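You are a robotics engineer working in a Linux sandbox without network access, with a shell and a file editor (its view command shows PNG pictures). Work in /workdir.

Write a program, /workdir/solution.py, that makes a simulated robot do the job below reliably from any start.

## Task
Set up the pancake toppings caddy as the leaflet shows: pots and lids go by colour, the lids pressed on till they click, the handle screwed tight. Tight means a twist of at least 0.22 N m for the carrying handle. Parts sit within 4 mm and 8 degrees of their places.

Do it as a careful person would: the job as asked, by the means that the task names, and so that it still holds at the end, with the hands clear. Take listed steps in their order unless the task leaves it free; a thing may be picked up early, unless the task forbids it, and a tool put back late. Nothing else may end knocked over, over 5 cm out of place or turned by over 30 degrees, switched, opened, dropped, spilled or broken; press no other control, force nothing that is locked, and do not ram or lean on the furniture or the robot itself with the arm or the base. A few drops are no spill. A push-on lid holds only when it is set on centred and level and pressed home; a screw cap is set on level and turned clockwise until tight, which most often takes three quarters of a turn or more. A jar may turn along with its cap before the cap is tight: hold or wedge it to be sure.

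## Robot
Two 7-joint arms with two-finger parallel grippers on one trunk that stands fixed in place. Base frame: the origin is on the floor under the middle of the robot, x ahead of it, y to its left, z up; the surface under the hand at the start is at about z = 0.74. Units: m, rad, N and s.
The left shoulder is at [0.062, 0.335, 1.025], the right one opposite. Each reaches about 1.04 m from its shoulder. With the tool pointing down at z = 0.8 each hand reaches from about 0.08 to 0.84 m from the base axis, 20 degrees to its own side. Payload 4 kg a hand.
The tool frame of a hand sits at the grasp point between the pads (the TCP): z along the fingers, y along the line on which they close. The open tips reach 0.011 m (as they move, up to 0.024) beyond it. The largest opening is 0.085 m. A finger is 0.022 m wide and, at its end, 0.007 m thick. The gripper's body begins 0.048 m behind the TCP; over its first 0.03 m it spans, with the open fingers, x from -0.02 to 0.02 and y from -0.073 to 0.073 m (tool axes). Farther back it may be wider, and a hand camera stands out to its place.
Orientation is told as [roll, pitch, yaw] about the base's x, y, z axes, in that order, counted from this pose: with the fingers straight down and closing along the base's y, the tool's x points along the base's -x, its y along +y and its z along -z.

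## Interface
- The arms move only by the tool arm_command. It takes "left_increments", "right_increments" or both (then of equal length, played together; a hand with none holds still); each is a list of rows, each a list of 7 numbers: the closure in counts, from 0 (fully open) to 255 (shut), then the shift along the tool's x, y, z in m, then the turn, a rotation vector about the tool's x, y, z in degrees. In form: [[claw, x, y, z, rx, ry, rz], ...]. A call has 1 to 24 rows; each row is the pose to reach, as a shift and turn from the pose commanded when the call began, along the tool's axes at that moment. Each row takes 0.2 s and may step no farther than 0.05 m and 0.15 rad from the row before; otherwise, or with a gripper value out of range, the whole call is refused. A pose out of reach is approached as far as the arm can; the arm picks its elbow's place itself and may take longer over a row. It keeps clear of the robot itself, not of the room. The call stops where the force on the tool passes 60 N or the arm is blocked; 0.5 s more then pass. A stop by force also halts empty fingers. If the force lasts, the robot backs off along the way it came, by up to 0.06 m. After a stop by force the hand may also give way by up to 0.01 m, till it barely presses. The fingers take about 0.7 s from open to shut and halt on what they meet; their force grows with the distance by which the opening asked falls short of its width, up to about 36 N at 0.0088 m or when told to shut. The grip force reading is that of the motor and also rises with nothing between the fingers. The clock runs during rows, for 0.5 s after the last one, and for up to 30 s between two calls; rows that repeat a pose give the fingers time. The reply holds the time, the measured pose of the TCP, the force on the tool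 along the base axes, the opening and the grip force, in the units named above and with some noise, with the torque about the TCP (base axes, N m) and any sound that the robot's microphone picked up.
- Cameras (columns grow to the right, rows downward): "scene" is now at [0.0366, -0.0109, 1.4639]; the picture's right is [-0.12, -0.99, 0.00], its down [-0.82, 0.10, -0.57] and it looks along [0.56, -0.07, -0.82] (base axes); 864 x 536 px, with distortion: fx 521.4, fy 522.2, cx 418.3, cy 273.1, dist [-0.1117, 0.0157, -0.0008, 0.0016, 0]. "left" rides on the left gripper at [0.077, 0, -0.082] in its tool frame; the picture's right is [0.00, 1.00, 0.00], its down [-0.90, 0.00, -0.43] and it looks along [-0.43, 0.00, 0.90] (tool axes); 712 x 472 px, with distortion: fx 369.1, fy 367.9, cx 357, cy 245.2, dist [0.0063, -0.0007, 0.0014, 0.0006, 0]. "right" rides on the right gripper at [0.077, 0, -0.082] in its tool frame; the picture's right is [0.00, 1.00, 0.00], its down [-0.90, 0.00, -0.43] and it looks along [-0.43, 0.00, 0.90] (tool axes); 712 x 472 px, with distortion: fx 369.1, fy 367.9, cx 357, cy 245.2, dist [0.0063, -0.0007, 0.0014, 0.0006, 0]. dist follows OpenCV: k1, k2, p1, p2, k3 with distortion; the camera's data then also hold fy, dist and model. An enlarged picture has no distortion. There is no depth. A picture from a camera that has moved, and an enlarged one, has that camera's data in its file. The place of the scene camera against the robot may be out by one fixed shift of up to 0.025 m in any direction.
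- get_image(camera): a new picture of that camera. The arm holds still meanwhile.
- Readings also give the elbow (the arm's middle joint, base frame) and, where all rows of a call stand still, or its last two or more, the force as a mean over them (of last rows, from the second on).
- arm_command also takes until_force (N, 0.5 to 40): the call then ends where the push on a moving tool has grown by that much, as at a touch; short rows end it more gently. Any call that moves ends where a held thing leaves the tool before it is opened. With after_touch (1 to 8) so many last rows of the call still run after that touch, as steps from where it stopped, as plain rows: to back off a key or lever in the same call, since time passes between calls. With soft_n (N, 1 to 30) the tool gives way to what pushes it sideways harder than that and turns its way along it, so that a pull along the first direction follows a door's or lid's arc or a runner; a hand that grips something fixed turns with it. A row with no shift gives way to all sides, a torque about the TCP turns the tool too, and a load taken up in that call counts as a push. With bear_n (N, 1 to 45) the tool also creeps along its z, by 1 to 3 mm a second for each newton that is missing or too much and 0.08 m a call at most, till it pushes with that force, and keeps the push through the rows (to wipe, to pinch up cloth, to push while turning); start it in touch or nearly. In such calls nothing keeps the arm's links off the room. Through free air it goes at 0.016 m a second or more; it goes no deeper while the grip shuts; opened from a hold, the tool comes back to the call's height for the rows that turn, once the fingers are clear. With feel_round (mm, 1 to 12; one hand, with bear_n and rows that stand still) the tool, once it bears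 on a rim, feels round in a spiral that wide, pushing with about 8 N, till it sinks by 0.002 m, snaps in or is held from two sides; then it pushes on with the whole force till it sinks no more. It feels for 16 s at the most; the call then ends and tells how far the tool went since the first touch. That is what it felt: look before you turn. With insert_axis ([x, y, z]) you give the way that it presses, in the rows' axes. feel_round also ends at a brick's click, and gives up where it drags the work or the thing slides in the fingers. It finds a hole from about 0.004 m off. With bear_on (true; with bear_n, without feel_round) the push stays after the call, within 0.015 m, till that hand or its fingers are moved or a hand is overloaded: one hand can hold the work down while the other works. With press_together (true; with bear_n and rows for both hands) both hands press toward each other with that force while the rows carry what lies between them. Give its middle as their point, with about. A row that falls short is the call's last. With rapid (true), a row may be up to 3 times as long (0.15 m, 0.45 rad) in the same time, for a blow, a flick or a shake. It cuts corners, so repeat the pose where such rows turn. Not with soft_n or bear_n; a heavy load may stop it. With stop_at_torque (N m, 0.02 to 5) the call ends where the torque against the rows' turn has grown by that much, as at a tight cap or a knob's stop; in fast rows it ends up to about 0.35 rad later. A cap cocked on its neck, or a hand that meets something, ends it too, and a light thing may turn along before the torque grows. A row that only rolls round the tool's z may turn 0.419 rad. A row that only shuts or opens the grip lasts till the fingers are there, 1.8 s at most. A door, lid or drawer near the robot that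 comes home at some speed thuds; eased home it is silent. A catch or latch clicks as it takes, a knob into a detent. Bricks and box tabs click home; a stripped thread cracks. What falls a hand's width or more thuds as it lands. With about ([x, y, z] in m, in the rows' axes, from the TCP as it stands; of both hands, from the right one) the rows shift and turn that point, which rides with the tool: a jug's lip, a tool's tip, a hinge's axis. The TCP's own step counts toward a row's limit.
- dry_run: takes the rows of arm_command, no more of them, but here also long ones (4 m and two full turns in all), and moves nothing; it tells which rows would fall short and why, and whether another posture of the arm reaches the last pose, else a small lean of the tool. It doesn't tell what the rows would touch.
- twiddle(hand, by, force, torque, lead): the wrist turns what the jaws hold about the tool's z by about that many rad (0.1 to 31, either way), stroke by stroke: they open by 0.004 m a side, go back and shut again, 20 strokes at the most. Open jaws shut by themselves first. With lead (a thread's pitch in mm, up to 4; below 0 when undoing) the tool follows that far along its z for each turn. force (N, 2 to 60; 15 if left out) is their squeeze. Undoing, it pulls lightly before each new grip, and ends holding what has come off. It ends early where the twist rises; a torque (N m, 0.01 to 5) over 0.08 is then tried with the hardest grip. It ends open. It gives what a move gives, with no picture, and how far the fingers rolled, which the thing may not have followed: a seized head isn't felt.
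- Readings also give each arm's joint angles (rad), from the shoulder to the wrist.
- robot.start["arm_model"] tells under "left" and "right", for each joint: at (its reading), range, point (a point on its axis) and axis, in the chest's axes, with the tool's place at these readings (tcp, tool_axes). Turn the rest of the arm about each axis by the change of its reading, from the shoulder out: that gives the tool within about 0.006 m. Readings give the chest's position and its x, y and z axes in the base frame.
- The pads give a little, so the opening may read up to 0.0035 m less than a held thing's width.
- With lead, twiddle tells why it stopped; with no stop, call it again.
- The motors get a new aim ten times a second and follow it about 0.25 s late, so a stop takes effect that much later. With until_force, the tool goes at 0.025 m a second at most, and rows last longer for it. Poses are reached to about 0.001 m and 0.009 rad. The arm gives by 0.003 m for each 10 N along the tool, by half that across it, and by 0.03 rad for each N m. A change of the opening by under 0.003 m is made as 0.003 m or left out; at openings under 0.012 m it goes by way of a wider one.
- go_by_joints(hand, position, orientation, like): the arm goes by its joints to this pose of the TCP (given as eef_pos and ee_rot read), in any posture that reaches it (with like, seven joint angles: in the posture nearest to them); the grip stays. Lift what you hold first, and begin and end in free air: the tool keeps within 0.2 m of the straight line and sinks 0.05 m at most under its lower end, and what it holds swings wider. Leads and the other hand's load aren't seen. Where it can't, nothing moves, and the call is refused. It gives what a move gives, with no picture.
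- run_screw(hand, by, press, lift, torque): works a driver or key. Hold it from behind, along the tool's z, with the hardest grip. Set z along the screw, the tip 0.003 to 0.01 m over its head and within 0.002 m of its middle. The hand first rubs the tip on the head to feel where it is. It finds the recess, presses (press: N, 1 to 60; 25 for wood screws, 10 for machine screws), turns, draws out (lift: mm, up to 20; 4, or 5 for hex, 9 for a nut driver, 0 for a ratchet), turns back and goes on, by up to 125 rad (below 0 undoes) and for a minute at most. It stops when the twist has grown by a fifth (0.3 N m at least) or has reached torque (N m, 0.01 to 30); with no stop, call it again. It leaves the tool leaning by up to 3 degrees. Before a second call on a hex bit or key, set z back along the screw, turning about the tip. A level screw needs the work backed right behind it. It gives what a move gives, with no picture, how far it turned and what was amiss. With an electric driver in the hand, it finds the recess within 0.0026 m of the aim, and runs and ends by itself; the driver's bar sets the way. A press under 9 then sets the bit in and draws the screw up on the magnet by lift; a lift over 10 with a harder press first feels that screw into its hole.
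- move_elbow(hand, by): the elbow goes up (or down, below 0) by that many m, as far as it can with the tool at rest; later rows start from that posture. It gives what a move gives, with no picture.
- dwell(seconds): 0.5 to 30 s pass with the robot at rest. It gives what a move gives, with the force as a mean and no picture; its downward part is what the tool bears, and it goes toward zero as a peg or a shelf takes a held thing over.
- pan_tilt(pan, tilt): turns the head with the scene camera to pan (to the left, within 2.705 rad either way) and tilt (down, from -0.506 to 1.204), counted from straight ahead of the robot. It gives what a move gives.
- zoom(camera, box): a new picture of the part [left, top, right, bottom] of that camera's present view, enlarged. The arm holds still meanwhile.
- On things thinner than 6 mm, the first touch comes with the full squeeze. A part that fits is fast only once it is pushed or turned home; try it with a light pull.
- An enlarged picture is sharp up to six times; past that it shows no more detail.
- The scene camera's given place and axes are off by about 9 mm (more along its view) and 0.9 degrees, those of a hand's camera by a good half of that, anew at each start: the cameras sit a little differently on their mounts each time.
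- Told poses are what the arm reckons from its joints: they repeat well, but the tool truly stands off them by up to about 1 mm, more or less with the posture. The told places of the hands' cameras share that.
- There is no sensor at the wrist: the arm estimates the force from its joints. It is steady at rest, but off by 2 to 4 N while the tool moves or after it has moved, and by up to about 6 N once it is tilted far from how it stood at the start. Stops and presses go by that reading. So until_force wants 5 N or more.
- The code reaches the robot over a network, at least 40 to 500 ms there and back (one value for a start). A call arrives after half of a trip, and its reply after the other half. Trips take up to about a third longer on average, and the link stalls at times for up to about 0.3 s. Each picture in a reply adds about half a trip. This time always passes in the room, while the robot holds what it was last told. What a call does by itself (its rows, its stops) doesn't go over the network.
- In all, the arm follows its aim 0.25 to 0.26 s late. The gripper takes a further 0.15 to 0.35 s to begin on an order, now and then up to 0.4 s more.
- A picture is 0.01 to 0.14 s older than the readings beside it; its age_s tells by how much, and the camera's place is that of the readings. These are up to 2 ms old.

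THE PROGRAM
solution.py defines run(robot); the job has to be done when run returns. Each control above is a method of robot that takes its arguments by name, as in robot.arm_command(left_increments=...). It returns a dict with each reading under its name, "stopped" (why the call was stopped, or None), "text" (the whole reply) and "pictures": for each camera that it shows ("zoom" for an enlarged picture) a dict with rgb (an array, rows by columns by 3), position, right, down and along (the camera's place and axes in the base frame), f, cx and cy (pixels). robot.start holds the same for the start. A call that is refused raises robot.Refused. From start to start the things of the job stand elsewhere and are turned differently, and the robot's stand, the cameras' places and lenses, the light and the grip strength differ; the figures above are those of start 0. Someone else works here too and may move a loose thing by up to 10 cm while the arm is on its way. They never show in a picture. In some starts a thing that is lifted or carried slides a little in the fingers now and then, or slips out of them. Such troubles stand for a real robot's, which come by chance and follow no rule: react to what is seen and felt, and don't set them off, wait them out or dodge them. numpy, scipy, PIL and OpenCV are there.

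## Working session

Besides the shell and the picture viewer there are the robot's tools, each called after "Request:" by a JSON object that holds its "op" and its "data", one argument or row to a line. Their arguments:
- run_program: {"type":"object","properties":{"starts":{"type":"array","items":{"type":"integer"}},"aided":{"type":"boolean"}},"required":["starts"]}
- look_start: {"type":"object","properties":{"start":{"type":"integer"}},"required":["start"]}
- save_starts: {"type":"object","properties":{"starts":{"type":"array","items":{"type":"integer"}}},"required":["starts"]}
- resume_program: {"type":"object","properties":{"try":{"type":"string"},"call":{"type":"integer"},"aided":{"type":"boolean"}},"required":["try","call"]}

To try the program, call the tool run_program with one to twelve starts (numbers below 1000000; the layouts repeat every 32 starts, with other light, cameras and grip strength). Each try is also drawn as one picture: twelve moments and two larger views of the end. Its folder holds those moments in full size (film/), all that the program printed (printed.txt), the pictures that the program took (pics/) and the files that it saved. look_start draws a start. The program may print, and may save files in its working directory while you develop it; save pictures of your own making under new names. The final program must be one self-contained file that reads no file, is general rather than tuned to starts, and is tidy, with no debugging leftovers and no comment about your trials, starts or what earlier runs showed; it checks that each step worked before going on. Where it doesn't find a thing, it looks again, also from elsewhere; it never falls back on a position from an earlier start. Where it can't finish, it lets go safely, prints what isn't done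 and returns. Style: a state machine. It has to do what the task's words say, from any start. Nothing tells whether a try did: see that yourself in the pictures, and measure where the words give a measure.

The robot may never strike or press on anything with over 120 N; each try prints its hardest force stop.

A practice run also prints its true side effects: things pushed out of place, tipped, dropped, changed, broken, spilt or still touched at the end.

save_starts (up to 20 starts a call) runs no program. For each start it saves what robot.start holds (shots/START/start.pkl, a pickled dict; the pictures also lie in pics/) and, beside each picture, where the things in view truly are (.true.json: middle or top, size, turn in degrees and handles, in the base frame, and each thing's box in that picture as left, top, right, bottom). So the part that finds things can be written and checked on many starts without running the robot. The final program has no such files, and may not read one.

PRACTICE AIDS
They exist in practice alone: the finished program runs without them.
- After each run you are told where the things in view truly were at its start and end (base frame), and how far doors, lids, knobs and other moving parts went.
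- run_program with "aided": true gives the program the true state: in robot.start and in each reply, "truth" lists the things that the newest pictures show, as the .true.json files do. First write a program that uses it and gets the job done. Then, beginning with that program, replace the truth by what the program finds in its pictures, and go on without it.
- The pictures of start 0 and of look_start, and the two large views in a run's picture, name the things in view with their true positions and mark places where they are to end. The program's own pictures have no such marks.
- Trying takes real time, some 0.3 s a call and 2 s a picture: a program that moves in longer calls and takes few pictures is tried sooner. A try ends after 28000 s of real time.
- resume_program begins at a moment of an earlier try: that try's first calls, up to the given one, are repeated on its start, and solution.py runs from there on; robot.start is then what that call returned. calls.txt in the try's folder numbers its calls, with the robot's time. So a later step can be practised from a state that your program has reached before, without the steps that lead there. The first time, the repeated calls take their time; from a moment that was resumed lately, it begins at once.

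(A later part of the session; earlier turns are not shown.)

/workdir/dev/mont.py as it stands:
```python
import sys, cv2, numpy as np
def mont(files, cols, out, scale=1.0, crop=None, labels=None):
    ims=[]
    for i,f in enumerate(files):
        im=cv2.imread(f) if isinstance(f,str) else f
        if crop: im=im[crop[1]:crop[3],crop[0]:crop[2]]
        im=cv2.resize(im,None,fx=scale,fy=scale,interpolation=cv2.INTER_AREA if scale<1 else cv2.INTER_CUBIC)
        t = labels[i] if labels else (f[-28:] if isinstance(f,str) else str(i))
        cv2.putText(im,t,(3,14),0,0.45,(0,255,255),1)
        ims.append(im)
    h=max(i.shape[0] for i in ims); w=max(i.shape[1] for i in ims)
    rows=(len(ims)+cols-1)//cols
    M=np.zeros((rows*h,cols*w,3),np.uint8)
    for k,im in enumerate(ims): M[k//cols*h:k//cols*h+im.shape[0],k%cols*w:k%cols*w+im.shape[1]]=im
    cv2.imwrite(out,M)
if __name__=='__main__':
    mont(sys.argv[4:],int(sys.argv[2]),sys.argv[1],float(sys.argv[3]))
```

Request:
{"op": "run_program", "data": {
  "starts": [1,2,3,4,5,6,7,8],
  "aided": true
}}

```text
start 1: the program ran to its end; ended at 10 s after 5 calls; force stops 0; side effects: none; picture: runs/005_start1/film.png
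truly, at the start (base frame, m): marble cooler middle [0.49, 0.01, 0.783], turned 69.0 degrees; ice pack middle [0.735, 0.08, 0.748], turned 0.0 degrees; ice pack middle [0.687, -0.074, 0.748], turned 170.0 degrees; sour cream pot middle [0.769, -0.29, 0.766], turned -69.0 degrees; apple sauce pot middle [0.549, -0.192, 0.766], turned -146.0 degrees; chives pot middle [0.698, -0.203, 0.766], turned -78.0 degrees; cranberry pot middle [0.647, -0.308, 0.766], turned -57.0 degrees; caddy deck middle [0.489, 0.353, 0.754], turned -174.0 degrees; topping spoon middle [0.73, 0.443, 0.809], turned -81.0 degrees; topping spoon middle [0.737, 0.394, 0.809], turned -81.0 degrees; topping spoon middle [0.745, 0.344, 0.809], turned -81.0 degrees; topping spoon middle [0.752, 0.295, 0.809], turned -81.0 degrees; blue pot lid middle [0.774, -0.427, 0.752], turned -23.0 degrees; yellow pot lid middle [0.468, -0.341, 0.752], turned 170.0 degrees; green pot lid middle [0.496, -0.468, 0.752], turned -141.0 degrees; red pot lid middle [0.453, -0.198, 0.752], turned -100.0 degrees
truly, at the end (base frame, m): marble cooler middle [0.49, 0.01, 0.783], turned 69.0 degrees; ice pack middle [0.735, 0.08, 0.748], turned 0.0 degrees; ice pack middle [0.687, -0.074, 0.748], turned 170.0 degrees; sour cream pot middle [0.769, -0.29, 0.766], turned -69.0 degrees; apple sauce pot middle [0.549, -0.192, 0.766], turned -146.0 degrees; chives pot middle [0.698, -0.203, 0.766], turned -78.0 degrees; cranberry pot middle [0.647, -0.308, 0.766], turned -57.0 degrees; caddy deck middle [0.489, 0.353, 0.754], turned -174.0 degrees; topping spoon middle [0.73, 0.443, 0.809], turned -81.0 degrees; topping spoon middle [0.737, 0.394, 0.809], turned -81.0 degrees; topping spoon middle [0.745, 0.344, 0.809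], turned -81.0 degrees; topping spoon middle [0.752, 0.295, 0.809], turned -81.0 degrees; blue pot lid middle [0.774, -0.427, 0.752], turned -23.0 degrees; yellow pot lid middle [0.468, -0.341, 0.752], turned 170.0 degrees; green pot lid middle [0.496, -0.468, 0.752], turned -141.0 degrees; red pot lid middle [0.453, -0.198, 0.752], turned -100.0 degrees
[0.155, 0.405, -0.571, 1.403, 0.218, 1.398, 2.416] [-0.709, 0.578, -1.405, 1.489, 0.567, 1.548, 2.464] [0.4485, 0.1007, 1.0506] [0.4649, -0.2816, 1.0685]

start 2: the program ran to its end; ended at 9 s after 5 calls; force stops 0; side effects: none; picture: runs/005_start2/film.png
truly, at the start (base frame, m): marble cooler middle [0.524, 0.068, 0.783], turned -172.0 degrees; ice pack middle [0.708, -0.039, 0.748], turned -176.0 degrees; ice pack middle [0.785, -0.03, 0.748], turned 0.0 degrees; sour cream pot middle [0.751, -0.231, 0.766], turned -80.0 degrees; apple sauce pot middle [0.677, -0.17, 0.766], turned -83.0 degrees; chives pot middle [0.771, -0.158, 0.766], turned -94.0 degrees; cranberry pot middle [0.675, -0.248, 0.766], turned -103.0 degrees; caddy deck middle [0.456, 0.318, 0.754], turned 78.0 degrees; topping spoon middle [0.691, 0.481, 0.809], turned -90.0 degrees; topping spoon middle [0.69, 0.431, 0.809], turned -90.0 degrees; topping spoon middle [0.69, 0.381, 0.809], turned -90.0 degrees; topping spoon middle [0.69, 0.331, 0.809], turned -90.0 degrees; blue pot lid middle [0.86, -0.333, 0.752], turned -96.0 degrees; yellow pot lid middle [0.569, -0.199, 0.752], turned -101.0 degrees; green pot lid middle [0.594, -0.353, 0.752], turned 23.0 degrees; red pot lid middle [0.399, -0.096, 0.752], turned -33.0 degrees
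truly, at the end (base frame, m): marble cooler middle [0.524, 0.068, 0.783], turned -172.0 degrees; ice pack middle [0.708, -0.039, 0.748], turned -176.0 degrees; ice pack middle [0.785, -0.03, 0.748], turned 0.0 degrees; sour cream pot middle [0.751, -0.231, 0.766], turned -80.0 degrees; apple sauce pot middle [0.677, -0.17, 0.766], turned -83.0 degrees; chives pot middle [0.771, -0.158, 0.766], turned -94.0 degrees; cranberry pot middle [0.675, -0.248, 0.766], turned -103.0 degrees; caddy deck middle [0.456, 0.318, 0.754], turned 78.0 degrees; topping spoon middle [0.691, 0.481, 0.809], turned -90.0 degrees; topping spoon middle [0.69, 0.431, 0.809], turned -90.0 degrees; topping spoon middle [0.69, 0.381, 0.809], turned -90.0 degrees; topping spoon middle [0.69, 0.331, 0.809], turned -90.0 degrees; blue pot lid middle [0.86, -0.333, 0.752], turned -96.0 degrees; yellow pot lid middle [0.569, -0.199, 0.752], turned -101.0 degrees; green pot lid middle [0.594, -0.353, 0.752], turned 23.0 degrees; red pot lid middle [0.399, -0.096, 0.752], turned -33.0 degrees
[0.08, 0.555, -0.529, 1.335, 0.278, 1.323, 2.531] [-0.597, 0.63, -1.265, 1.613, 0.611, 1.358, 2.393] [0.5253, 0.1383, 0.9997] [0.4774, -0.2598, 0.9963]

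start 3: the program ran to its end; ended at 13 s after 5 calls; force stops 0; side effects: none; picture: runs/005_start3/film.png
truly, at the start (base frame, m): marble cooler middle [0.582, -0.031, 0.783], turned -102.0 degrees; ice pack middle [0.735, 0.087, 0.748], turned 0.0 degrees; ice pack middle [0.735, -0.08, 0.748], turned 0.0 degrees; sour cream pot middle [0.708, -0.293, 0.766], turned 16.0 degrees; apple sauce pot middle [0.54, -0.21, 0.766], turned -98.0 degrees; chives pot middle [0.701, -0.216, 0.766], turned -88.0 degrees; cranberry pot middle [0.619, -0.304, 0.766], turned -74.0 degrees; caddy deck middle [0.466, 0.266, 0.754], turned 18.0 degrees; topping spoon middle [0.745, 0.436, 0.809], turned -87.0 degrees; topping spoon middle [0.747, 0.386, 0.809], turned -87.0 degrees; topping spoon middle [0.75, 0.336, 0.809], turned -87.0 degrees; topping spoon middle [0.752, 0.286, 0.809], turned -87.0 degrees; blue pot lid middle [0.892, -0.339, 0.752], turned -65.0 degrees; yellow pot lid middle [0.528, -0.299, 0.752], turned -50.0 degrees; green pot lid middle [0.694, -0.45, 0.752], turned -75.0 degrees; red pot lid middle [0.331, -0.202, 0.752], turned -127.0 degrees
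truly, at the end (base frame, m): marble cooler middle [0.582, -0.031, 0.783], turned -102.0 degrees; ice pack middle [0.735, 0.087, 0.748], turned 0.0 degrees; ice pack middle [0.735, -0.08, 0.748], turned 0.0 degrees; sour cream pot middle [0.708, -0.293, 0.766], turned 16.0 degrees; apple sauce pot middle [0.54, -0.21, 0.766], turned -98.0 degrees; chives pot middle [0.701, -0.216, 0.766], turned -88.0 degrees; cranberry pot middle [0.619, -0.304, 0.766], turned -74.0 degrees; caddy deck middle [0.466, 0.266, 0.754], turned 18.0 degrees; topping spoon middle [0.745, 0.436, 0.809], turned -87.0 degrees; topping spoon middle [0.747, 0.386, 0.809], turned -87.0 degrees; topping spoon middle [0.75, 0.336, 0.809], turned -87.0 degrees; topping spoon middle [0.752, 0.286, 0.809], turned -87.0 degrees; blue pot lid middle [0.892, -0.339, 0.752], turned -65.0 degrees; yellow pot lid middle [0.528, -0.299, 0.752], turned -50.0 degrees; green pot lid middle [0.694, -0.45, 0.752], turned -75.0 degrees; red pot lid middle [0.331, -0.202, 0.752], turned -127.0 degrees
[0.419, 0.403, -0.265, 1.216, 0.103, 1.536, 2.475] [-0.497, 0.475, -1.051, 1.48, 0.412, 1.424, 2.576] [0.4541, 0.0691, 1.0923] [0.4801, -0.2541, 1.0487]

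start 4: the program ran to its end; ended at 10 s after 5 calls; force stops 0; side effects: none; picture: runs/005_start4/film.png
truly, at the start (base frame, m): marble cooler middle [0.384, -0.169, 0.783], turned 49.0 degrees; ice pack middle [0.69, -0.061, 0.748], turned 86.0 degrees; ice pack middle [0.696, -0.195, 0.748], turned 67.0 degrees; sour cream pot middle [0.774, -0.392, 0.766], turned -93.0 degrees; apple sauce pot middle [0.605, -0.306, 0.766], turned 68.0 degrees; chives pot middle [0.689, -0.366, 0.766], turned -77.0 degrees; cranberry pot middle [0.61, -0.398, 0.766], turned -91.0 degrees; caddy deck middle [0.479, 0.152, 0.754], turned 38.0 degrees; topping spoon middle [0.729, 0.304, 0.809], turned -92.0 degrees; topping spoon middle [0.727, 0.254, 0.809], turned -92.0 degrees; topping spoon middle [0.726, 0.204, 0.809], turned -92.0 degrees; topping spoon middle [0.724, 0.154, 0.809], turned -92.0 degrees; blue pot lid middle [0.798, -0.53, 0.752], turned 98.0 degrees; yellow pot lid middle [0.522, -0.464, 0.752], turned 86.0 degrees; green pot lid middle [0.533, -0.568, 0.752], turned -13.0 degrees; red pot lid middle [0.413, -0.402, 0.752], turned -149.0 degrees
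truly, at the end (base frame, m): marble cooler middle [0.384, -0.169, 0.783], turned 49.0 degrees; ice pack middle [0.69, -0.061, 0.748], turned 86.0 degrees; ice pack middle [0.696, -0.195, 0.748], turned 67.0 degrees; sour cream pot middle [0.774, -0.392, 0.766], turned -93.0 degrees; apple sauce pot middle [0.605, -0.306, 0.766], turned 68.0 degrees; chives pot middle [0.689, -0.366, 0.766], turned -77.0 degrees; cranberry pot middle [0.61, -0.398, 0.766], turned -91.0 degrees; caddy deck middle [0.479, 0.152, 0.754], turned 38.0 degrees; topping spoon middle [0.729, 0.304, 0.809], turned -92.0 degrees; topping spoon middle [0.727, 0.254, 0.809], turned -92.0 degrees; topping spoon middle [0.726, 0.204, 0.809], turned -92.0 degrees; topping spoon middle [0.724, 0.154, 0.809], turned -92.0 degrees; blue pot lid middle [0.798, -0.53, 0.752], turned 98.0 degrees; yellow pot lid middle [0.522, -0.464, 0.752], turned 86.0 degrees; green pot lid middle [0.533, -0.568, 0.752], turned -13.0 degrees; red pot lid middle [0.413, -0.402, 0.752], turned -149.0 degrees
[0.569, 0.742, -0.147, 0.724, 0.101, 1.682, 2.475] [1.972, -0.651, 1.311, 1.672, 0.628, 1.646, 2.471] [0.5431, -0.0156, 1.0614] [0.4096, -0.3573, 1.081]

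start 5: the program ran to its end; ended at 8 s after 5 calls; force stops 0; side effects: none; picture: runs/005_start5/film.png
truly, at the start (base frame, m): marble cooler middle [0.53, -0.109, 0.783], turned 4.0 degrees; ice pack middle [0.735, 0.03, 0.748], turned 0.0 degrees; ice pack middle [0.719, -0.152, 0.748], turned 177.0 degrees; sour cream pot middle [0.801, -0.377, 0.766], turned 112.0 degrees; apple sauce pot middle [0.613, -0.259, 0.766], turned -85.0 degrees; chives pot middle [0.694, -0.307, 0.766], turned -78.0 degrees; cranberry pot middle [0.615, -0.367, 0.766], turned -88.0 degrees; caddy deck middle [0.408, 0.212, 0.754], turned -139.0 degrees; topping spoon middle [0.696, 0.372, 0.809], turned -83.0 degrees; topping spoon middle [0.703, 0.323, 0.809], turned -83.0 degrees; topping spoon middle [0.709, 0.273, 0.809], turned -83.0 degrees; topping spoon middle [0.715, 0.224, 0.809], turned -83.0 degrees; blue pot lid middle [0.759, -0.528, 0.752], turned 174.0 degrees; yellow pot lid middle [0.534, -0.342, 0.752], turned -100.0 degrees; green pot lid middle [0.62, -0.463, 0.752], turned 119.0 degrees; red pot lid middle [0.526, -0.256, 0.752], turned -91.0 degrees
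truly, at the end (base frame, m): marble cooler middle [0.53, -0.109, 0.783], turned 4.0 degrees; ice pack middle [0.735, 0.03, 0.748], turned 0.0 degrees; ice pack middle [0.719, -0.152, 0.748], turned 177.0 degrees; sour cream pot middle [0.801, -0.377, 0.766], turned 112.0 degrees; apple sauce pot middle [0.613, -0.259, 0.766], turned -85.0 degrees; chives pot middle [0.694, -0.307, 0.766], turned -78.0 degrees; cranberry pot middle [0.615, -0.367, 0.766], turned -88.0 degrees; caddy deck middle [0.408, 0.212, 0.754], turned -139.0 degrees; topping spoon middle [0.696, 0.372, 0.809], turned -83.0 degrees; topping spoon middle [0.703, 0.323, 0.809], turned -83.0 degrees; topping spoon middle [0.709, 0.273, 0.809], turned -83.0 degrees; topping spoon middle [0.715, 0.224, 0.809], turned -83.0 degrees; blue pot lid middle [0.759, -0.528, 0.752], turned 174.0 degrees; yellow pot lid middle [0.534, -0.342, 0.752], turned -100.0 degrees; green pot lid middle [0.62, -0.463, 0.752], turned 119.0 degrees; red pot lid middle [0.526, -0.256, 0.752], turned -91.0 degrees
[0.44, 0.354, -0.449, 1.513, 0.157, 1.311, 2.238] [0.401, 0.284, 0.911, 1.583, -0.229, 1.384, -2.608] [0.3749, 0.0309, 1.0308] [0.4462, -0.4407, 1.0586]

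start 6: the program ran to its end; ended at 11 s after 5 calls; force stops 0; side effects: none; picture: runs/005_start6/film.png
truly, at the start (base frame, m): marble cooler middle [0.552, -0.034, 0.783], turned 9.0 degrees; ice pack middle [0.725, 0.096, 0.748], turned 0.0 degrees; ice pack middle [0.735, -0.08, 0.748], turned 0.0 degrees; sour cream pot middle [0.743, -0.289, 0.766], turned 86.0 degrees; apple sauce pot middle [0.635, -0.22, 0.766], turned -92.0 degrees; chives pot middle [0.724, -0.202, 0.766], turned -80.0 degrees; cranberry pot middle [0.627, -0.293, 0.766], turned -89.0 degrees; caddy deck middle [0.487, 0.25, 0.754], turned 108.0 degrees; topping spoon middle [0.731, 0.428, 0.809], turned -90.0 degrees; topping spoon middle [0.732, 0.378, 0.809], turned -90.0 degrees; topping spoon middle [0.732, 0.328, 0.809], turned -90.0 degrees; topping spoon middle [0.732, 0.278, 0.809], turned -90.0 degrees; blue pot lid middle [0.766, -0.464, 0.752], turned 91.0 degrees; yellow pot lid middle [0.439, -0.291, 0.752], turned -17.0 degrees; green pot lid middle [0.552, -0.435, 0.752], turned -59.0 degrees; red pot lid middle [0.552, -0.196, 0.752], turned -115.0 degrees
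truly, at the end (base frame, m): marble cooler middle [0.552, -0.034, 0.783], turned 9.0 degrees; ice pack middle [0.725, 0.096, 0.748], turned 0.0 degrees; ice pack middle [0.735, -0.08, 0.748], turned 0.0 degrees; sour cream pot middle [0.743, -0.289, 0.766], turned 86.0 degrees; apple sauce pot middle [0.635, -0.22, 0.766], turned -92.0 degrees; chives pot middle [0.724, -0.202, 0.766], turned -80.0 degrees; cranberry pot middle [0.627, -0.293, 0.766], turned -89.0 degrees; caddy deck middle [0.487, 0.25, 0.754], turned 108.0 degrees; topping spoon middle [0.731, 0.428, 0.809], turned -90.0 degrees; topping spoon middle [0.732, 0.378, 0.809], turned -90.0 degrees; topping spoon middle [0.732, 0.328, 0.809], turned -90.0 degrees; topping spoon middle [0.732, 0.278, 0.809], turned -90.0 degrees; blue pot lid middle [0.766, -0.464, 0.752], turned 91.0 degrees; yellow pot lid middle [0.439, -0.291, 0.752], turned -17.0 degrees; green pot lid middle [0.552, -0.435, 0.752], turned -59.0 degrees; red pot lid middle [0.552, -0.196, 0.752], turned -115.0 degrees
[0.361, 0.421, -0.351, 1.311, 0.141, 1.433, 2.44] [-0.77, 0.695, -1.513, 1.634, 0.695, 1.485, 2.346] [0.4546, 0.0691, 1.0581] [0.4569, -0.2941, 1.0199]

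start 7: the program ran to its end; ended at 9 s after 5 calls; force stops 0; side effects: none; picture: runs/005_start7/film.png
truly, at the start (base frame, m): marble cooler middle [0.451, -0.018, 0.783], turned 26.0 degrees; ice pack middle [0.729, 0.069, 0.748], turned 3.0 degrees; ice pack middle [0.652, 0.063, 0.748], turned -178.0 degrees; sour cream pot middle [0.764, -0.306, 0.766], turned -98.0 degrees; apple sauce pot middle [0.588, -0.21, 0.766], turned 82.0 degrees; chives pot middle [0.675, -0.168, 0.766], turned -96.0 degrees; cranberry pot middle [0.601, -0.316, 0.766], turned -108.0 degrees; caddy deck middle [0.456, 0.259, 0.754], turned -78.0 degrees; topping spoon middle [0.699, 0.443, 0.809], turned -90.0 degrees; topping spoon middle [0.699, 0.393, 0.809], turned -90.0 degrees; topping spoon middle [0.699, 0.343, 0.809], turned -90.0 degrees; topping spoon middle [0.698, 0.293, 0.809], turned -90.0 degrees; blue pot lid middle [0.699, -0.428, 0.752], turned -169.0 degrees; yellow pot lid middle [0.472, -0.368, 0.752], turned -57.0 degrees; green pot lid middle [0.606, -0.445, 0.752], turned -81.0 degrees; red pot lid middle [0.448, -0.205, 0.752], turned -179.0 degrees
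truly, at the end (base frame, m): marble cooler middle [0.451, -0.018, 0.783], turned 26.0 degrees; ice pack middle [0.729, 0.069, 0.748], turned 3.0 degrees; ice pack middle [0.652, 0.063, 0.748], turned -178.0 degrees; sour cream pot middle [0.764, -0.306, 0.766], turned -98.0 degrees; apple sauce pot middle [0.588, -0.21, 0.766], turned 82.0 degrees; chives pot middle [0.675, -0.168, 0.766], turned -96.0 degrees; cranberry pot middle [0.601, -0.316, 0.766], turned -108.0 degrees; caddy deck middle [0.456, 0.259, 0.754], turned -78.0 degrees; topping spoon middle [0.699, 0.443, 0.809], turned -90.0 degrees; topping spoon middle [0.699, 0.393, 0.809], turned -90.0 degrees; topping spoon middle [0.699, 0.343, 0.809], turned -90.0 degrees; topping spoon middle [0.698, 0.293, 0.809], turned -90.0 degrees; blue pot lid middle [0.699, -0.428, 0.752], turned -169.0 degrees; yellow pot lid middle [0.472, -0.368, 0.752], turned -57.0 degrees; green pot lid middle [0.606, -0.445, 0.752], turned -81.0 degrees; red pot lid middle [0.448, -0.205, 0.752], turned -179.0 degrees
[0.342, 0.492, -0.421, 1.422, 0.202, 1.269, 2.363] [-0.7, 0.632, -1.435, 1.543, 0.627, 1.513, 2.398] [0.4561, 0.0541, 0.9956] [0.4667, -0.2781, 1.0441]

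start 8: the program ran to its end; ended at 7 s after 5 calls; force stops 0; side effects: none; picture: runs/005_start8/film.png
truly, at the start (base frame, m): marble cooler middle [0.554, 0.0, 0.783], turned -176.0 degrees; ice pack middle [0.749, 0.07, 0.748], turned 5.0 degrees; ice pack middle [0.721, -0.082, 0.748], turned 2.0 degrees; sour cream pot middle [0.753, -0.286, 0.766], turned 10.0 degrees; apple sauce pot middle [0.597, -0.19, 0.766], turned -121.0 degrees; chives pot middle [0.701, -0.198, 0.766], turned -83.0 degrees; cranberry pot middle [0.677, -0.284, 0.766], turned -101.0 degrees; caddy deck middle [0.444, 0.3, 0.754], turned 132.0 degrees; topping spoon middle [0.66, 0.398, 0.809], turned -83.0 degrees; topping spoon middle [0.666, 0.348, 0.809], turned -83.0 degrees; topping spoon middle [0.672, 0.299, 0.809], turned -83.0 degrees; topping spoon middle [0.677, 0.249, 0.809], turned -83.0 degrees; blue pot lid middle [0.729, -0.392, 0.752], turned -57.0 degrees; yellow pot lid middle [0.382, -0.317, 0.752], turned -127.0 degrees; green pot lid middle [0.513, -0.332, 0.752], turned -107.0 degrees; red pot lid middle [0.372, -0.135, 0.752], turned 168.0 degrees
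truly, at the end (base frame, m): marble cooler middle [0.554, 0.0, 0.783], turned -176.0 degrees; ice pack middle [0.749, 0.07, 0.748], turned 5.0 degrees; ice pack middle [0.721, -0.082, 0.748], turned 2.0 degrees; sour cream pot middle [0.753, -0.286, 0.766], turned 10.0 degrees; apple sauce pot middle [0.597, -0.19, 0.766], turned -121.0 degrees; chives pot middle [0.701, -0.198, 0.766], turned -83.0 degrees; cranberry pot middle [0.677, -0.284, 0.766], turned -101.0 degrees; caddy deck middle [0.444, 0.3, 0.754], turned 132.0 degrees; topping spoon middle [0.66, 0.398, 0.809], turned -83.0 degrees; topping spoon middle [0.666, 0.348, 0.809], turned -83.0 degrees; topping spoon middle [0.672, 0.299, 0.809], turned -83.0 degrees; topping spoon middle [0.677, 0.249, 0.809], turned -83.0 degrees; blue pot lid middle [0.729, -0.392, 0.752], turned -57.0 degrees; yellow pot lid middle [0.382, -0.317, 0.752], turned -127.0 degrees; green pot lid middle [0.513, -0.332, 0.752], turned -107.0 degrees; red pot lid middle [0.372, -0.135, 0.752], turned 168.0 degrees
[-0.136, 0.574, -0.803, 1.4, 0.41, 1.337, 2.463] [-0.813, 0.522, -1.443, 1.466, 0.518, 1.597, 2.548] [0.5161, 0.1691, 1.0015] [0.4501, -0.3054, 1.095]
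```

Request:
{"op": "run_program", "data": {
  "starts": [9,10,11,12,13,14,15,0],
  "aided": true
}}

```text
start 9: the program ran to its end; ended at 9 s after 5 calls; force stops 0; side effects: none; picture: runs/006_start9/film.png
truly, at the start (base frame, m): marble cooler middle [0.587, 0.028, 0.783], turned -96.0 degrees; ice pack middle [0.74, 0.183, 0.748], turned 0.0 degrees; ice pack middle [0.741, -0.014, 0.748], turned -2.0 degrees; sour cream pot middle [0.848, -0.233, 0.766], turned -37.0 degrees; apple sauce pot middle [0.626, -0.171, 0.766], turned -101.0 degrees; chives pot middle [0.703, -0.154, 0.766], turned -80.0 degrees; cranberry pot middle [0.683, -0.292, 0.766], turned 33.0 degrees; caddy deck middle [0.472, 0.365, 0.754], turned 26.0 degrees; topping spoon middle [0.667, 0.398, 0.809], turned -93.0 degrees; topping spoon middle [0.664, 0.348, 0.809], turned -93.0 degrees; topping spoon middle [0.661, 0.298, 0.809], turned -93.0 degrees; topping spoon middle [0.658, 0.248, 0.809], turned -93.0 degrees; blue pot lid middle [0.769, -0.395, 0.752], turned 90.0 degrees; yellow pot lid middle [0.43, -0.215, 0.752], turned -95.0 degrees; green pot lid middle [0.492, -0.344, 0.752], turned 36.0 degrees; red pot lid middle [0.535, -0.15, 0.752], turned -110.0 degrees
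truly, at the end (base frame, m): marble cooler middle [0.587, 0.028, 0.783], turned -96.0 degrees; ice pack middle [0.74, 0.183, 0.748], turned 0.0 degrees; ice pack middle [0.741, -0.014, 0.748], turned -2.0 degrees; sour cream pot middle [0.848, -0.233, 0.766], turned -37.0 degrees; apple sauce pot middle [0.626, -0.171, 0.766], turned -101.0 degrees; chives pot middle [0.703, -0.154, 0.766], turned -80.0 degrees; cranberry pot middle [0.683, -0.292, 0.766], turned 33.0 degrees; caddy deck middle [0.472, 0.365, 0.754], turned 26.0 degrees; topping spoon middle [0.667, 0.398, 0.809], turned -93.0 degrees; topping spoon middle [0.664, 0.348, 0.809], turned -93.0 degrees; topping spoon middle [0.661, 0.298, 0.809], turned -93.0 degrees; topping spoon middle [0.658, 0.248, 0.809], turned -93.0 degrees; blue pot lid middle [0.769, -0.395, 0.752], turned 90.0 degrees; yellow pot lid middle [0.43, -0.215, 0.752], turned -95.0 degrees; green pot lid middle [0.492, -0.344, 0.752], turned 36.0 degrees; red pot lid middle [0.535, -0.15, 0.752], turned -110.0 degrees
[0.045, 0.579, -0.651, 1.25, 0.342, 1.421, 2.475] [-0.81, 0.644, -1.527, 1.585, 0.644, 1.532, 2.405] [0.5279, 0.1291, 1.0246] [0.4522, -0.3021, 1.0477]

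start 10: the program ran to its end; ended at 9 s after 5 calls; force stops 0; side effects: none; picture: runs/006_start10/film.png
truly, at the start (base frame, m): marble cooler middle [0.537, 0.06, 0.783], turned 175.0 degrees; ice pack middle [0.718, 0.183, 0.748], turned 13.0 degrees; ice pack middle [0.744, 0.019, 0.748], turned 3.0 degrees; sour cream pot middle [0.746, -0.262, 0.766], turned 82.0 degrees; apple sauce pot middle [0.556, -0.118, 0.766], turned -99.0 degrees; chives pot middle [0.686, -0.097, 0.766], turned 110.0 degrees; cranberry pot middle [0.685, -0.182, 0.766], turned 162.0 degrees; caddy deck middle [0.425, 0.379, 0.754], turned 69.0 degrees; topping spoon middle [0.694, 0.531, 0.809], turned -79.0 degrees; topping spoon middle [0.704, 0.482, 0.809], turned -79.0 degrees; topping spoon middle [0.714, 0.433, 0.809], turned -79.0 degrees; topping spoon middle [0.723, 0.384, 0.809], turned -79.0 degrees; blue pot lid middle [0.793, -0.371, 0.752], turned 122.0 degrees; yellow pot lid middle [0.355, -0.152, 0.752], turned -127.0 degrees; green pot lid middle [0.562, -0.275, 0.752], turned 76.0 degrees; red pot lid middle [0.449, -0.138, 0.752], turned 165.0 degrees
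truly, at the end (base frame, m): marble cooler middle [0.537, 0.06, 0.783], turned 175.0 degrees; ice pack middle [0.718, 0.183, 0.748], turned 13.0 degrees; ice pack middle [0.744, 0.019, 0.748], turned 3.0 degrees; sour cream pot middle [0.746, -0.262, 0.766], turned 82.0 degrees; apple sauce pot middle [0.556, -0.118, 0.766], turned -99.0 degrees; chives pot middle [0.686, -0.097, 0.766], turned 110.0 degrees; cranberry pot middle [0.685, -0.182, 0.766], turned 162.0 degrees; caddy deck middle [0.425, 0.379, 0.754], turned 69.0 degrees; topping spoon middle [0.694, 0.531, 0.809], turned -79.0 degrees; topping spoon middle [0.704, 0.482, 0.809], turned -79.0 degrees; topping spoon middle [0.714, 0.433, 0.809], turned -79.0 degrees; topping spoon middle [0.723, 0.384, 0.809], turned -79.0 degrees; blue pot lid middle [0.793, -0.371, 0.752], turned 122.0 degrees; yellow pot lid middle [0.355, -0.152, 0.752], turned -127.0 degrees; green pot lid middle [0.562, -0.275, 0.752], turned 76.0 degrees; red pot lid middle [0.449, -0.138, 0.752], turned 165.0 degrees
[0.099, 0.326, -0.52, 1.464, 0.162, 1.393, 2.517] [-0.768, 0.634, -1.489, 1.564, 0.632, 1.527, 2.409] [0.4392, 0.1365, 1.0607] [0.4578, -0.2926, 1.0484]

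start 11: the program ran to its end; ended at 10 s after 5 calls; force stops 0; side effects: none; picture: runs/006_start11/film.png
truly, at the start (base frame, m): marble cooler middle [0.501, -0.019, 0.783], turned -162.0 degrees; ice pack middle [0.715, 0.072, 0.748], turned -12.0 degrees; ice pack middle [0.735, -0.08, 0.748], turned 0.0 degrees; sour cream pot middle [0.777, -0.301, 0.766], turned -118.0 degrees; apple sauce pot middle [0.592, -0.203, 0.766], turned 134.0 degrees; chives pot middle [0.721, -0.199, 0.766], turned -99.0 degrees; cranberry pot middle [0.599, -0.297, 0.766], turned -36.0 degrees; caddy deck middle [0.415, 0.259, 0.754], turned 97.0 degrees; topping spoon middle [0.666, 0.419, 0.809], turned -77.0 degrees; topping spoon middle [0.677, 0.37, 0.809], turned -77.0 degrees; topping spoon middle [0.689, 0.321, 0.809], turned -77.0 degrees; topping spoon middle [0.7, 0.273, 0.809], turned -77.0 degrees; blue pot lid middle [0.771, -0.402, 0.752], turned 135.0 degrees; yellow pot lid middle [0.395, -0.28, 0.752], turned -143.0 degrees; green pot lid middle [0.456, -0.455, 0.752], turned -110.0 degrees; red pot lid middle [0.491, -0.212, 0.752], turned 114.0 degrees
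truly, at the end (base frame, m): marble cooler middle [0.501, -0.019, 0.783], turned -162.0 degrees; ice pack middle [0.715, 0.072, 0.748], turned -12.0 degrees; ice pack middle [0.735, -0.08, 0.748], turned 0.0 degrees; sour cream pot middle [0.777, -0.301, 0.766], turned -118.0 degrees; apple sauce pot middle [0.592, -0.203, 0.766], turned 134.0 degrees; chives pot middle [0.721, -0.199, 0.766], turned -99.0 degrees; cranberry pot middle [0.599, -0.297, 0.766], turned -36.0 degrees; caddy deck middle [0.415, 0.259, 0.754], turned 97.0 degrees; topping spoon middle [0.666, 0.419, 0.809], turned -77.0 degrees; topping spoon middle [0.677, 0.37, 0.809], turned -77.0 degrees; topping spoon middle [0.689, 0.321, 0.809], turned -77.0 degrees; topping spoon middle [0.7, 0.273, 0.809], turned -77.0 degrees; blue pot lid middle [0.771, -0.402, 0.752], turned 135.0 degrees; yellow pot lid middle [0.395, -0.28, 0.752], turned -143.0 degrees; green pot lid middle [0.456, -0.455, 0.752], turned -110.0 degrees; red pot lid middle [0.491, -0.212, 0.752], turned 114.0 degrees
[0.346, 0.482, -0.386, 1.459, 0.185, 1.234, 2.388] [0.513, 0.475, 0.89, 1.534, -0.375, 1.311, -2.723] [0.4561, 0.0615, 0.9873] [0.5151, -0.3586, 1.005]

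start 12: the program ran to its end; ended at 11 s after 5 calls; force stops 0; side effects: none; picture: runs/006_start12/film.png
truly, at the start (base frame, m): marble cooler middle [0.467, 0.053, 0.783], turned 30.0 degrees; ice pack middle [0.72, 0.143, 0.748], turned 15.0 degrees; ice pack middle [0.704, -0.034, 0.748], turned -25.0 degrees; sour cream pot middle [0.789, -0.267, 0.766], turned 106.0 degrees; apple sauce pot middle [0.627, -0.194, 0.766], turned 128.0 degrees; chives pot middle [0.714, -0.154, 0.766], turned -98.0 degrees; cranberry pot middle [0.653, -0.336, 0.766], turned 49.0 degrees; caddy deck middle [0.478, 0.316, 0.754], turned 7.0 degrees; topping spoon middle [0.661, 0.495, 0.809], turned -85.0 degrees; topping spoon middle [0.666, 0.445, 0.809], turned -85.0 degrees; topping spoon middle [0.67, 0.395, 0.809], turned -85.0 degrees; topping spoon middle [0.675, 0.345, 0.809], turned -85.0 degrees; blue pot lid middle [0.658, -0.43, 0.752], turned -167.0 degrees; yellow pot lid middle [0.387, -0.148, 0.752], turned -127.0 degrees; green pot lid middle [0.522, -0.311, 0.752], turned 120.0 degrees; red pot lid middle [0.523, -0.154, 0.752], turned -79.0 degrees
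truly, at the end (base frame, m): marble cooler middle [0.467, 0.053, 0.783], turned 30.0 degrees; ice pack middle [0.72, 0.143, 0.748], turned 15.0 degrees; ice pack middle [0.704, -0.034, 0.748], turned -25.0 degrees; sour cream pot middle [0.789, -0.267, 0.766], turned 106.0 degrees; apple sauce pot middle [0.627, -0.194, 0.766], turned 128.0 degrees; chives pot middle [0.714, -0.154, 0.766], turned -98.0 degrees; cranberry pot middle [0.653, -0.336, 0.766], turned 49.0 degrees; caddy deck middle [0.478, 0.316, 0.754], turned 7.0 degrees; topping spoon middle [0.661, 0.495, 0.809], turned -85.0 degrees; topping spoon middle [0.666, 0.445, 0.809], turned -85.0 degrees; topping spoon middle [0.67, 0.395, 0.809], turned -85.0 degrees; topping spoon middle [0.675, 0.345, 0.809], turned -85.0 degrees; blue pot lid middle [0.658, -0.43, 0.752], turned -167.0 degrees; yellow pot lid middle [0.387, -0.148, 0.752], turned -127.0 degrees; green pot lid middle [0.522, -0.311, 0.752], turned 120.0 degrees; red pot lid middle [0.523, -0.154, 0.752], turned -79.0 degrees
[0.15, 0.281, -0.414, 1.41, 0.112, 1.473, 2.583] [-0.546, 0.372, -1.265, 1.518, 0.354, 1.508, 2.423] [0.4356, 0.1472, 1.0904] [0.4128, -0.2023, 1.0925]

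start 13: the program ran to its end; ended at 8 s after 5 calls; force stops 0; side effects: none; picture: runs/006_start13/film.png
truly, at the start (base frame, m): marble cooler middle [0.511, 0.027, 0.783], turned 142.0 degrees; ice pack middle [0.725, 0.123, 0.748], turned 175.0 degrees; ice pack middle [0.703, -0.031, 0.748], turned -3.0 degrees; sour cream pot middle [0.692, -0.241, 0.766], turned -82.0 degrees; apple sauce pot middle [0.561, -0.165, 0.766], turned -83.0 degrees; chives pot middle [0.721, -0.154, 0.766], turned -89.0 degrees; cranberry pot middle [0.606, -0.246, 0.766], turned -58.0 degrees; caddy deck middle [0.451, 0.336, 0.754], turned -94.0 degrees; topping spoon middle [0.728, 0.455, 0.809], turned -88.0 degrees; topping spoon middle [0.729, 0.405, 0.809], turned -88.0 degrees; topping spoon middle [0.731, 0.355, 0.809], turned -88.0 degrees; topping spoon middle [0.732, 0.305, 0.809], turned -88.0 degrees; blue pot lid middle [0.833, -0.263, 0.752], turned 56.0 degrees; yellow pot lid middle [0.52, -0.245, 0.752], turned -90.0 degrees; green pot lid middle [0.627, -0.362, 0.752], turned -11.0 degrees; red pot lid middle [0.396, -0.2, 0.752], turned 10.0 degrees
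truly, at the end (base frame, m): marble cooler middle [0.511, 0.027, 0.783], turned 142.0 degrees; ice pack middle [0.725, 0.123, 0.748], turned 175.0 degrees; ice pack middle [0.703, -0.031, 0.748], turned -3.0 degrees; sour cream pot middle [0.692, -0.241, 0.766], turned -82.0 degrees; apple sauce pot middle [0.561, -0.165, 0.766], turned -83.0 degrees; chives pot middle [0.721, -0.154, 0.766], turned -89.0 degrees; cranberry pot middle [0.606, -0.246, 0.766], turned -58.0 degrees; caddy deck middle [0.451, 0.336, 0.754], turned -94.0 degrees; topping spoon middle [0.728, 0.455, 0.809], turned -88.0 degrees; topping spoon middle [0.729, 0.405, 0.809], turned -88.0 degrees; topping spoon middle [0.731, 0.355, 0.809], turned -88.0 degrees; topping spoon middle [0.732, 0.305, 0.809], turned -88.0 degrees; blue pot lid middle [0.833, -0.263, 0.752], turned 56.0 degrees; yellow pot lid middle [0.52, -0.245, 0.752], turned -90.0 degrees; green pot lid middle [0.627, -0.362, 0.752], turned -11.0 degrees; red pot lid middle [0.396, -0.2, 0.752], turned 10.0 degrees
[0.12, 0.604, -0.555, 1.292, 0.314, 1.333, 2.473] [-0.574, 0.637, -0.993, 1.45, 0.538, 1.342, 2.691] [0.5315, 0.1145, 0.9907] [0.5362, -0.3313, 0.989]

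start 14: the program ran to its end; ended at 9 s after 5 calls; force stops 0; side effects: none; picture: runs/006_start14/film.png
truly, at the start (base frame, m): marble cooler middle [0.555, -0.077, 0.783], turned 90.0 degrees; ice pack middle [0.898, 0.244, 0.748], turned -19.0 degrees; ice pack middle [0.726, -0.069, 0.748], turned -4.0 degrees; sour cream pot middle [0.855, -0.397, 0.766], turned 89.0 degrees; apple sauce pot middle [0.613, -0.264, 0.766], turned -76.0 degrees; chives pot middle [0.73, -0.256, 0.766], turned -107.0 degrees; cranberry pot middle [0.596, -0.38, 0.766], turned -87.0 degrees; caddy deck middle [0.456, 0.26, 0.754], turned 80.0 degrees; topping spoon middle [0.713, 0.363, 0.809], turned -92.0 degrees; topping spoon middle [0.711, 0.313, 0.809], turned -92.0 degrees; topping spoon middle [0.71, 0.263, 0.809], turned -92.0 degrees; topping spoon middle [0.708, 0.213, 0.809], turned -92.0 degrees; blue pot lid middle [0.709, -0.474, 0.752], turned 165.0 degrees; yellow pot lid middle [0.421, -0.249, 0.752], turned -80.0 degrees; green pot lid middle [0.523, -0.462, 0.752], turned -100.0 degrees; red pot lid middle [0.526, -0.257, 0.752], turned -91.0 degrees
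truly, at the end (base frame, m): marble cooler middle [0.555, -0.077, 0.783], turned 90.0 degrees; ice pack middle [0.898, 0.244, 0.748], turned -19.0 degrees; ice pack middle [0.726, -0.069, 0.748], turned -4.0 degrees; sour cream pot middle [0.855, -0.397, 0.766], turned 89.0 degrees; apple sauce pot middle [0.613, -0.264, 0.766], turned -76.0 degrees; chives pot middle [0.73, -0.256, 0.766], turned -107.0 degrees; cranberry pot middle [0.596, -0.38, 0.766], turned -87.0 degrees; caddy deck middle [0.456, 0.26, 0.754], turned 80.0 degrees; topping spoon middle [0.713, 0.363, 0.809], turned -92.0 degrees; topping spoon middle [0.711, 0.313, 0.809], turned -92.0 degrees; topping spoon middle [0.71, 0.263, 0.809], turned -92.0 degrees; topping spoon middle [0.708, 0.213, 0.809], turned -92.0 degrees; blue pot lid middle [0.709, -0.474, 0.752], turned 165.0 degrees; yellow pot lid middle [0.421, -0.249, 0.752], turned -80.0 degrees; green pot lid middle [0.523, -0.462, 0.752], turned -100.0 degrees; red pot lid middle [0.526, -0.257, 0.752], turned -91.0 degrees
[0.661, 0.319, -0.129, 1.517, 0.042, 1.307, 2.346] [0.595, 0.675, 1.264, 1.499, -0.646, 1.438, -2.454] [0.3749, 0.032, 1.0341] [0.5313, -0.3808, 0.994]

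start 15: the program ran to its end; ended at 11 s after 5 calls; force stops 0; side effects: none; picture: runs/006_start15/film.png
truly, at the start (base frame, m): marble cooler middle [0.571, -0.047, 0.783], turned 90.0 degrees; ice pack middle [0.549, 0.181, 0.748], turned 82.0 degrees; ice pack middle [0.725, 0.04, 0.748], turned 9.0 degrees; sour cream pot middle [0.785, -0.305, 0.766], turned -80.0 degrees; apple sauce pot middle [0.607, -0.215, 0.766], turned -82.0 degrees; chives pot middle [0.717, -0.199, 0.766], turned -58.0 degrees; cranberry pot middle [0.663, -0.321, 0.766], turned -148.0 degrees; caddy deck middle [0.493, 0.338, 0.754], turned 10.0 degrees; topping spoon middle [0.702, 0.442, 0.809], turned -91.0 degrees; topping spoon middle [0.702, 0.392, 0.809], turned -91.0 degrees; topping spoon middle [0.701, 0.342, 0.809], turned -91.0 degrees; topping spoon middle [0.701, 0.292, 0.809], turned -91.0 degrees; blue pot lid middle [0.761, -0.438, 0.752], turned 165.0 degrees; yellow pot lid middle [0.465, -0.339, 0.752], turned -160.0 degrees; green pot lid middle [0.581, -0.42, 0.752], turned -93.0 degrees; red pot lid middle [0.5, -0.245, 0.752], turned -101.0 degrees
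truly, at the end (base frame, m): marble cooler middle [0.571, -0.047, 0.783], turned 90.0 degrees; ice pack middle [0.549, 0.181, 0.748], turned 82.0 degrees; ice pack middle [0.725, 0.04, 0.748], turned 9.0 degrees; sour cream pot middle [0.785, -0.305, 0.766], turned -80.0 degrees; apple sauce pot middle [0.607, -0.215, 0.766], turned -82.0 degrees; chives pot middle [0.717, -0.199, 0.766], turned -58.0 degrees; cranberry pot middle [0.663, -0.321, 0.766], turned -148.0 degrees; caddy deck middle [0.493, 0.338, 0.754], turned 10.0 degrees; topping spoon middle [0.702, 0.442, 0.809], turned -91.0 degrees; topping spoon middle [0.702, 0.392, 0.809], turned -91.0 degrees; topping spoon middle [0.701, 0.342, 0.809], turned -91.0 degrees; topping spoon middle [0.701, 0.292, 0.809], turned -91.0 degrees; blue pot lid middle [0.761, -0.438, 0.752], turned 165.0 degrees; yellow pot lid middle [0.465, -0.339, 0.752], turned -160.0 degrees; green pot lid middle [0.581, -0.42, 0.752], turned -93.0 degrees; red pot lid middle [0.5, -0.245, 0.752], turned -101.0 degrees
[0.363, 0.415, -0.335, 1.335, 0.134, 1.414, 2.45] [-0.925, 0.639, -1.616, 1.604, 0.637, 1.571, 2.44] [0.4534, 0.0729, 1.0527] [0.4349, -0.3255, 1.0608]

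start 0: the program ran to its end; ended at 8 s after 5 calls; force stops 0; side effects: none; picture: runs/006_start0/film.png
truly, at the start (base frame, m): marble cooler middle [0.544, -0.046, 0.783], turned 0.0 degrees; ice pack middle [0.734, 0.028, 0.748], turned -2.0 degrees; ice pack middle [0.741, -0.14, 0.748], turned -2.0 degrees; sour cream pot middle [0.73, -0.348, 0.766], turned -145.0 degrees; apple sauce pot middle [0.524, -0.201, 0.766], turned -114.0 degrees; chives pot middle [0.625, -0.26, 0.766], turned -74.0 degrees; cranberry pot middle [0.631, -0.348, 0.766], turned 116.0 degrees; caddy deck middle [0.466, 0.157, 0.754], turned 178.0 degrees; topping spoon middle [0.739, 0.376, 0.809], turned -94.0 degrees; topping spoon middle [0.736, 0.326, 0.809], turned -94.0 degrees; topping spoon middle [0.733, 0.276, 0.809], turned -94.0 degrees; topping spoon middle [0.73, 0.226, 0.809], turned -94.0 degrees; blue pot lid middle [0.723, -0.444, 0.752], turned -70.0 degrees; yellow pot lid middle [0.339, -0.32, 0.752], turned 121.0 degrees; green pot lid middle [0.552, -0.468, 0.752], turned 172.0 degrees; red pot lid middle [0.505, -0.291, 0.752], turned 77.0 degrees
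truly, at the end (base frame, m): marble cooler middle [0.544, -0.046, 0.783], turned 0.0 degrees; ice pack middle [0.734, 0.028, 0.748], turned -2.0 degrees; ice pack middle [0.741, -0.14, 0.748], turned -2.0 degrees; sour cream pot middle [0.73, -0.348, 0.766], turned -145.0 degrees; apple sauce pot middle [0.524, -0.201, 0.766], turned -114.0 degrees; chives pot middle [0.625, -0.26, 0.766], turned -74.0 degrees; cranberry pot middle [0.631, -0.348, 0.766], turned 116.0 degrees; caddy deck middle [0.466, 0.157, 0.754], turned 178.0 degrees; topping spoon middle [0.739, 0.376, 0.809], turned -94.0 degrees; topping spoon middle [0.736, 0.326, 0.809], turned -94.0 degrees; topping spoon middle [0.733, 0.276, 0.809], turned -94.0 degrees; topping spoon middle [0.73, 0.226, 0.809], turned -94.0 degrees; blue pot lid middle [0.723, -0.444, 0.752], turned -70.0 degrees; yellow pot lid middle [0.339, -0.32, 0.752], turned 121.0 degrees; green pot lid middle [0.552, -0.468, 0.752], turned 172.0 degrees; red pot lid middle [0.505, -0.291, 0.752], turned 77.0 degrees
[0.349, 0.475, -0.4, 1.407, 0.185, 1.299, 2.384] [0.379, 0.367, 0.89, 1.627, -0.295, 1.288, -2.578] [0.4562, 0.0578, 1.0074] [0.4664, -0.4347, 1.0171]
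```

```bash
cd /workdir; python3 dev/mont.py /tmp/m1.png 4 0.56 $(for s in 0 1 2 3 4 5 6 7 8 9 10 11 12 13 14 15; do ls runs/00[56]_start$s/pics/*zoom.png; done); ls runs/005_start1
```

```text
calls.txt
film
film.png
pics
printed.txt
scene.pkl
solution.py
```

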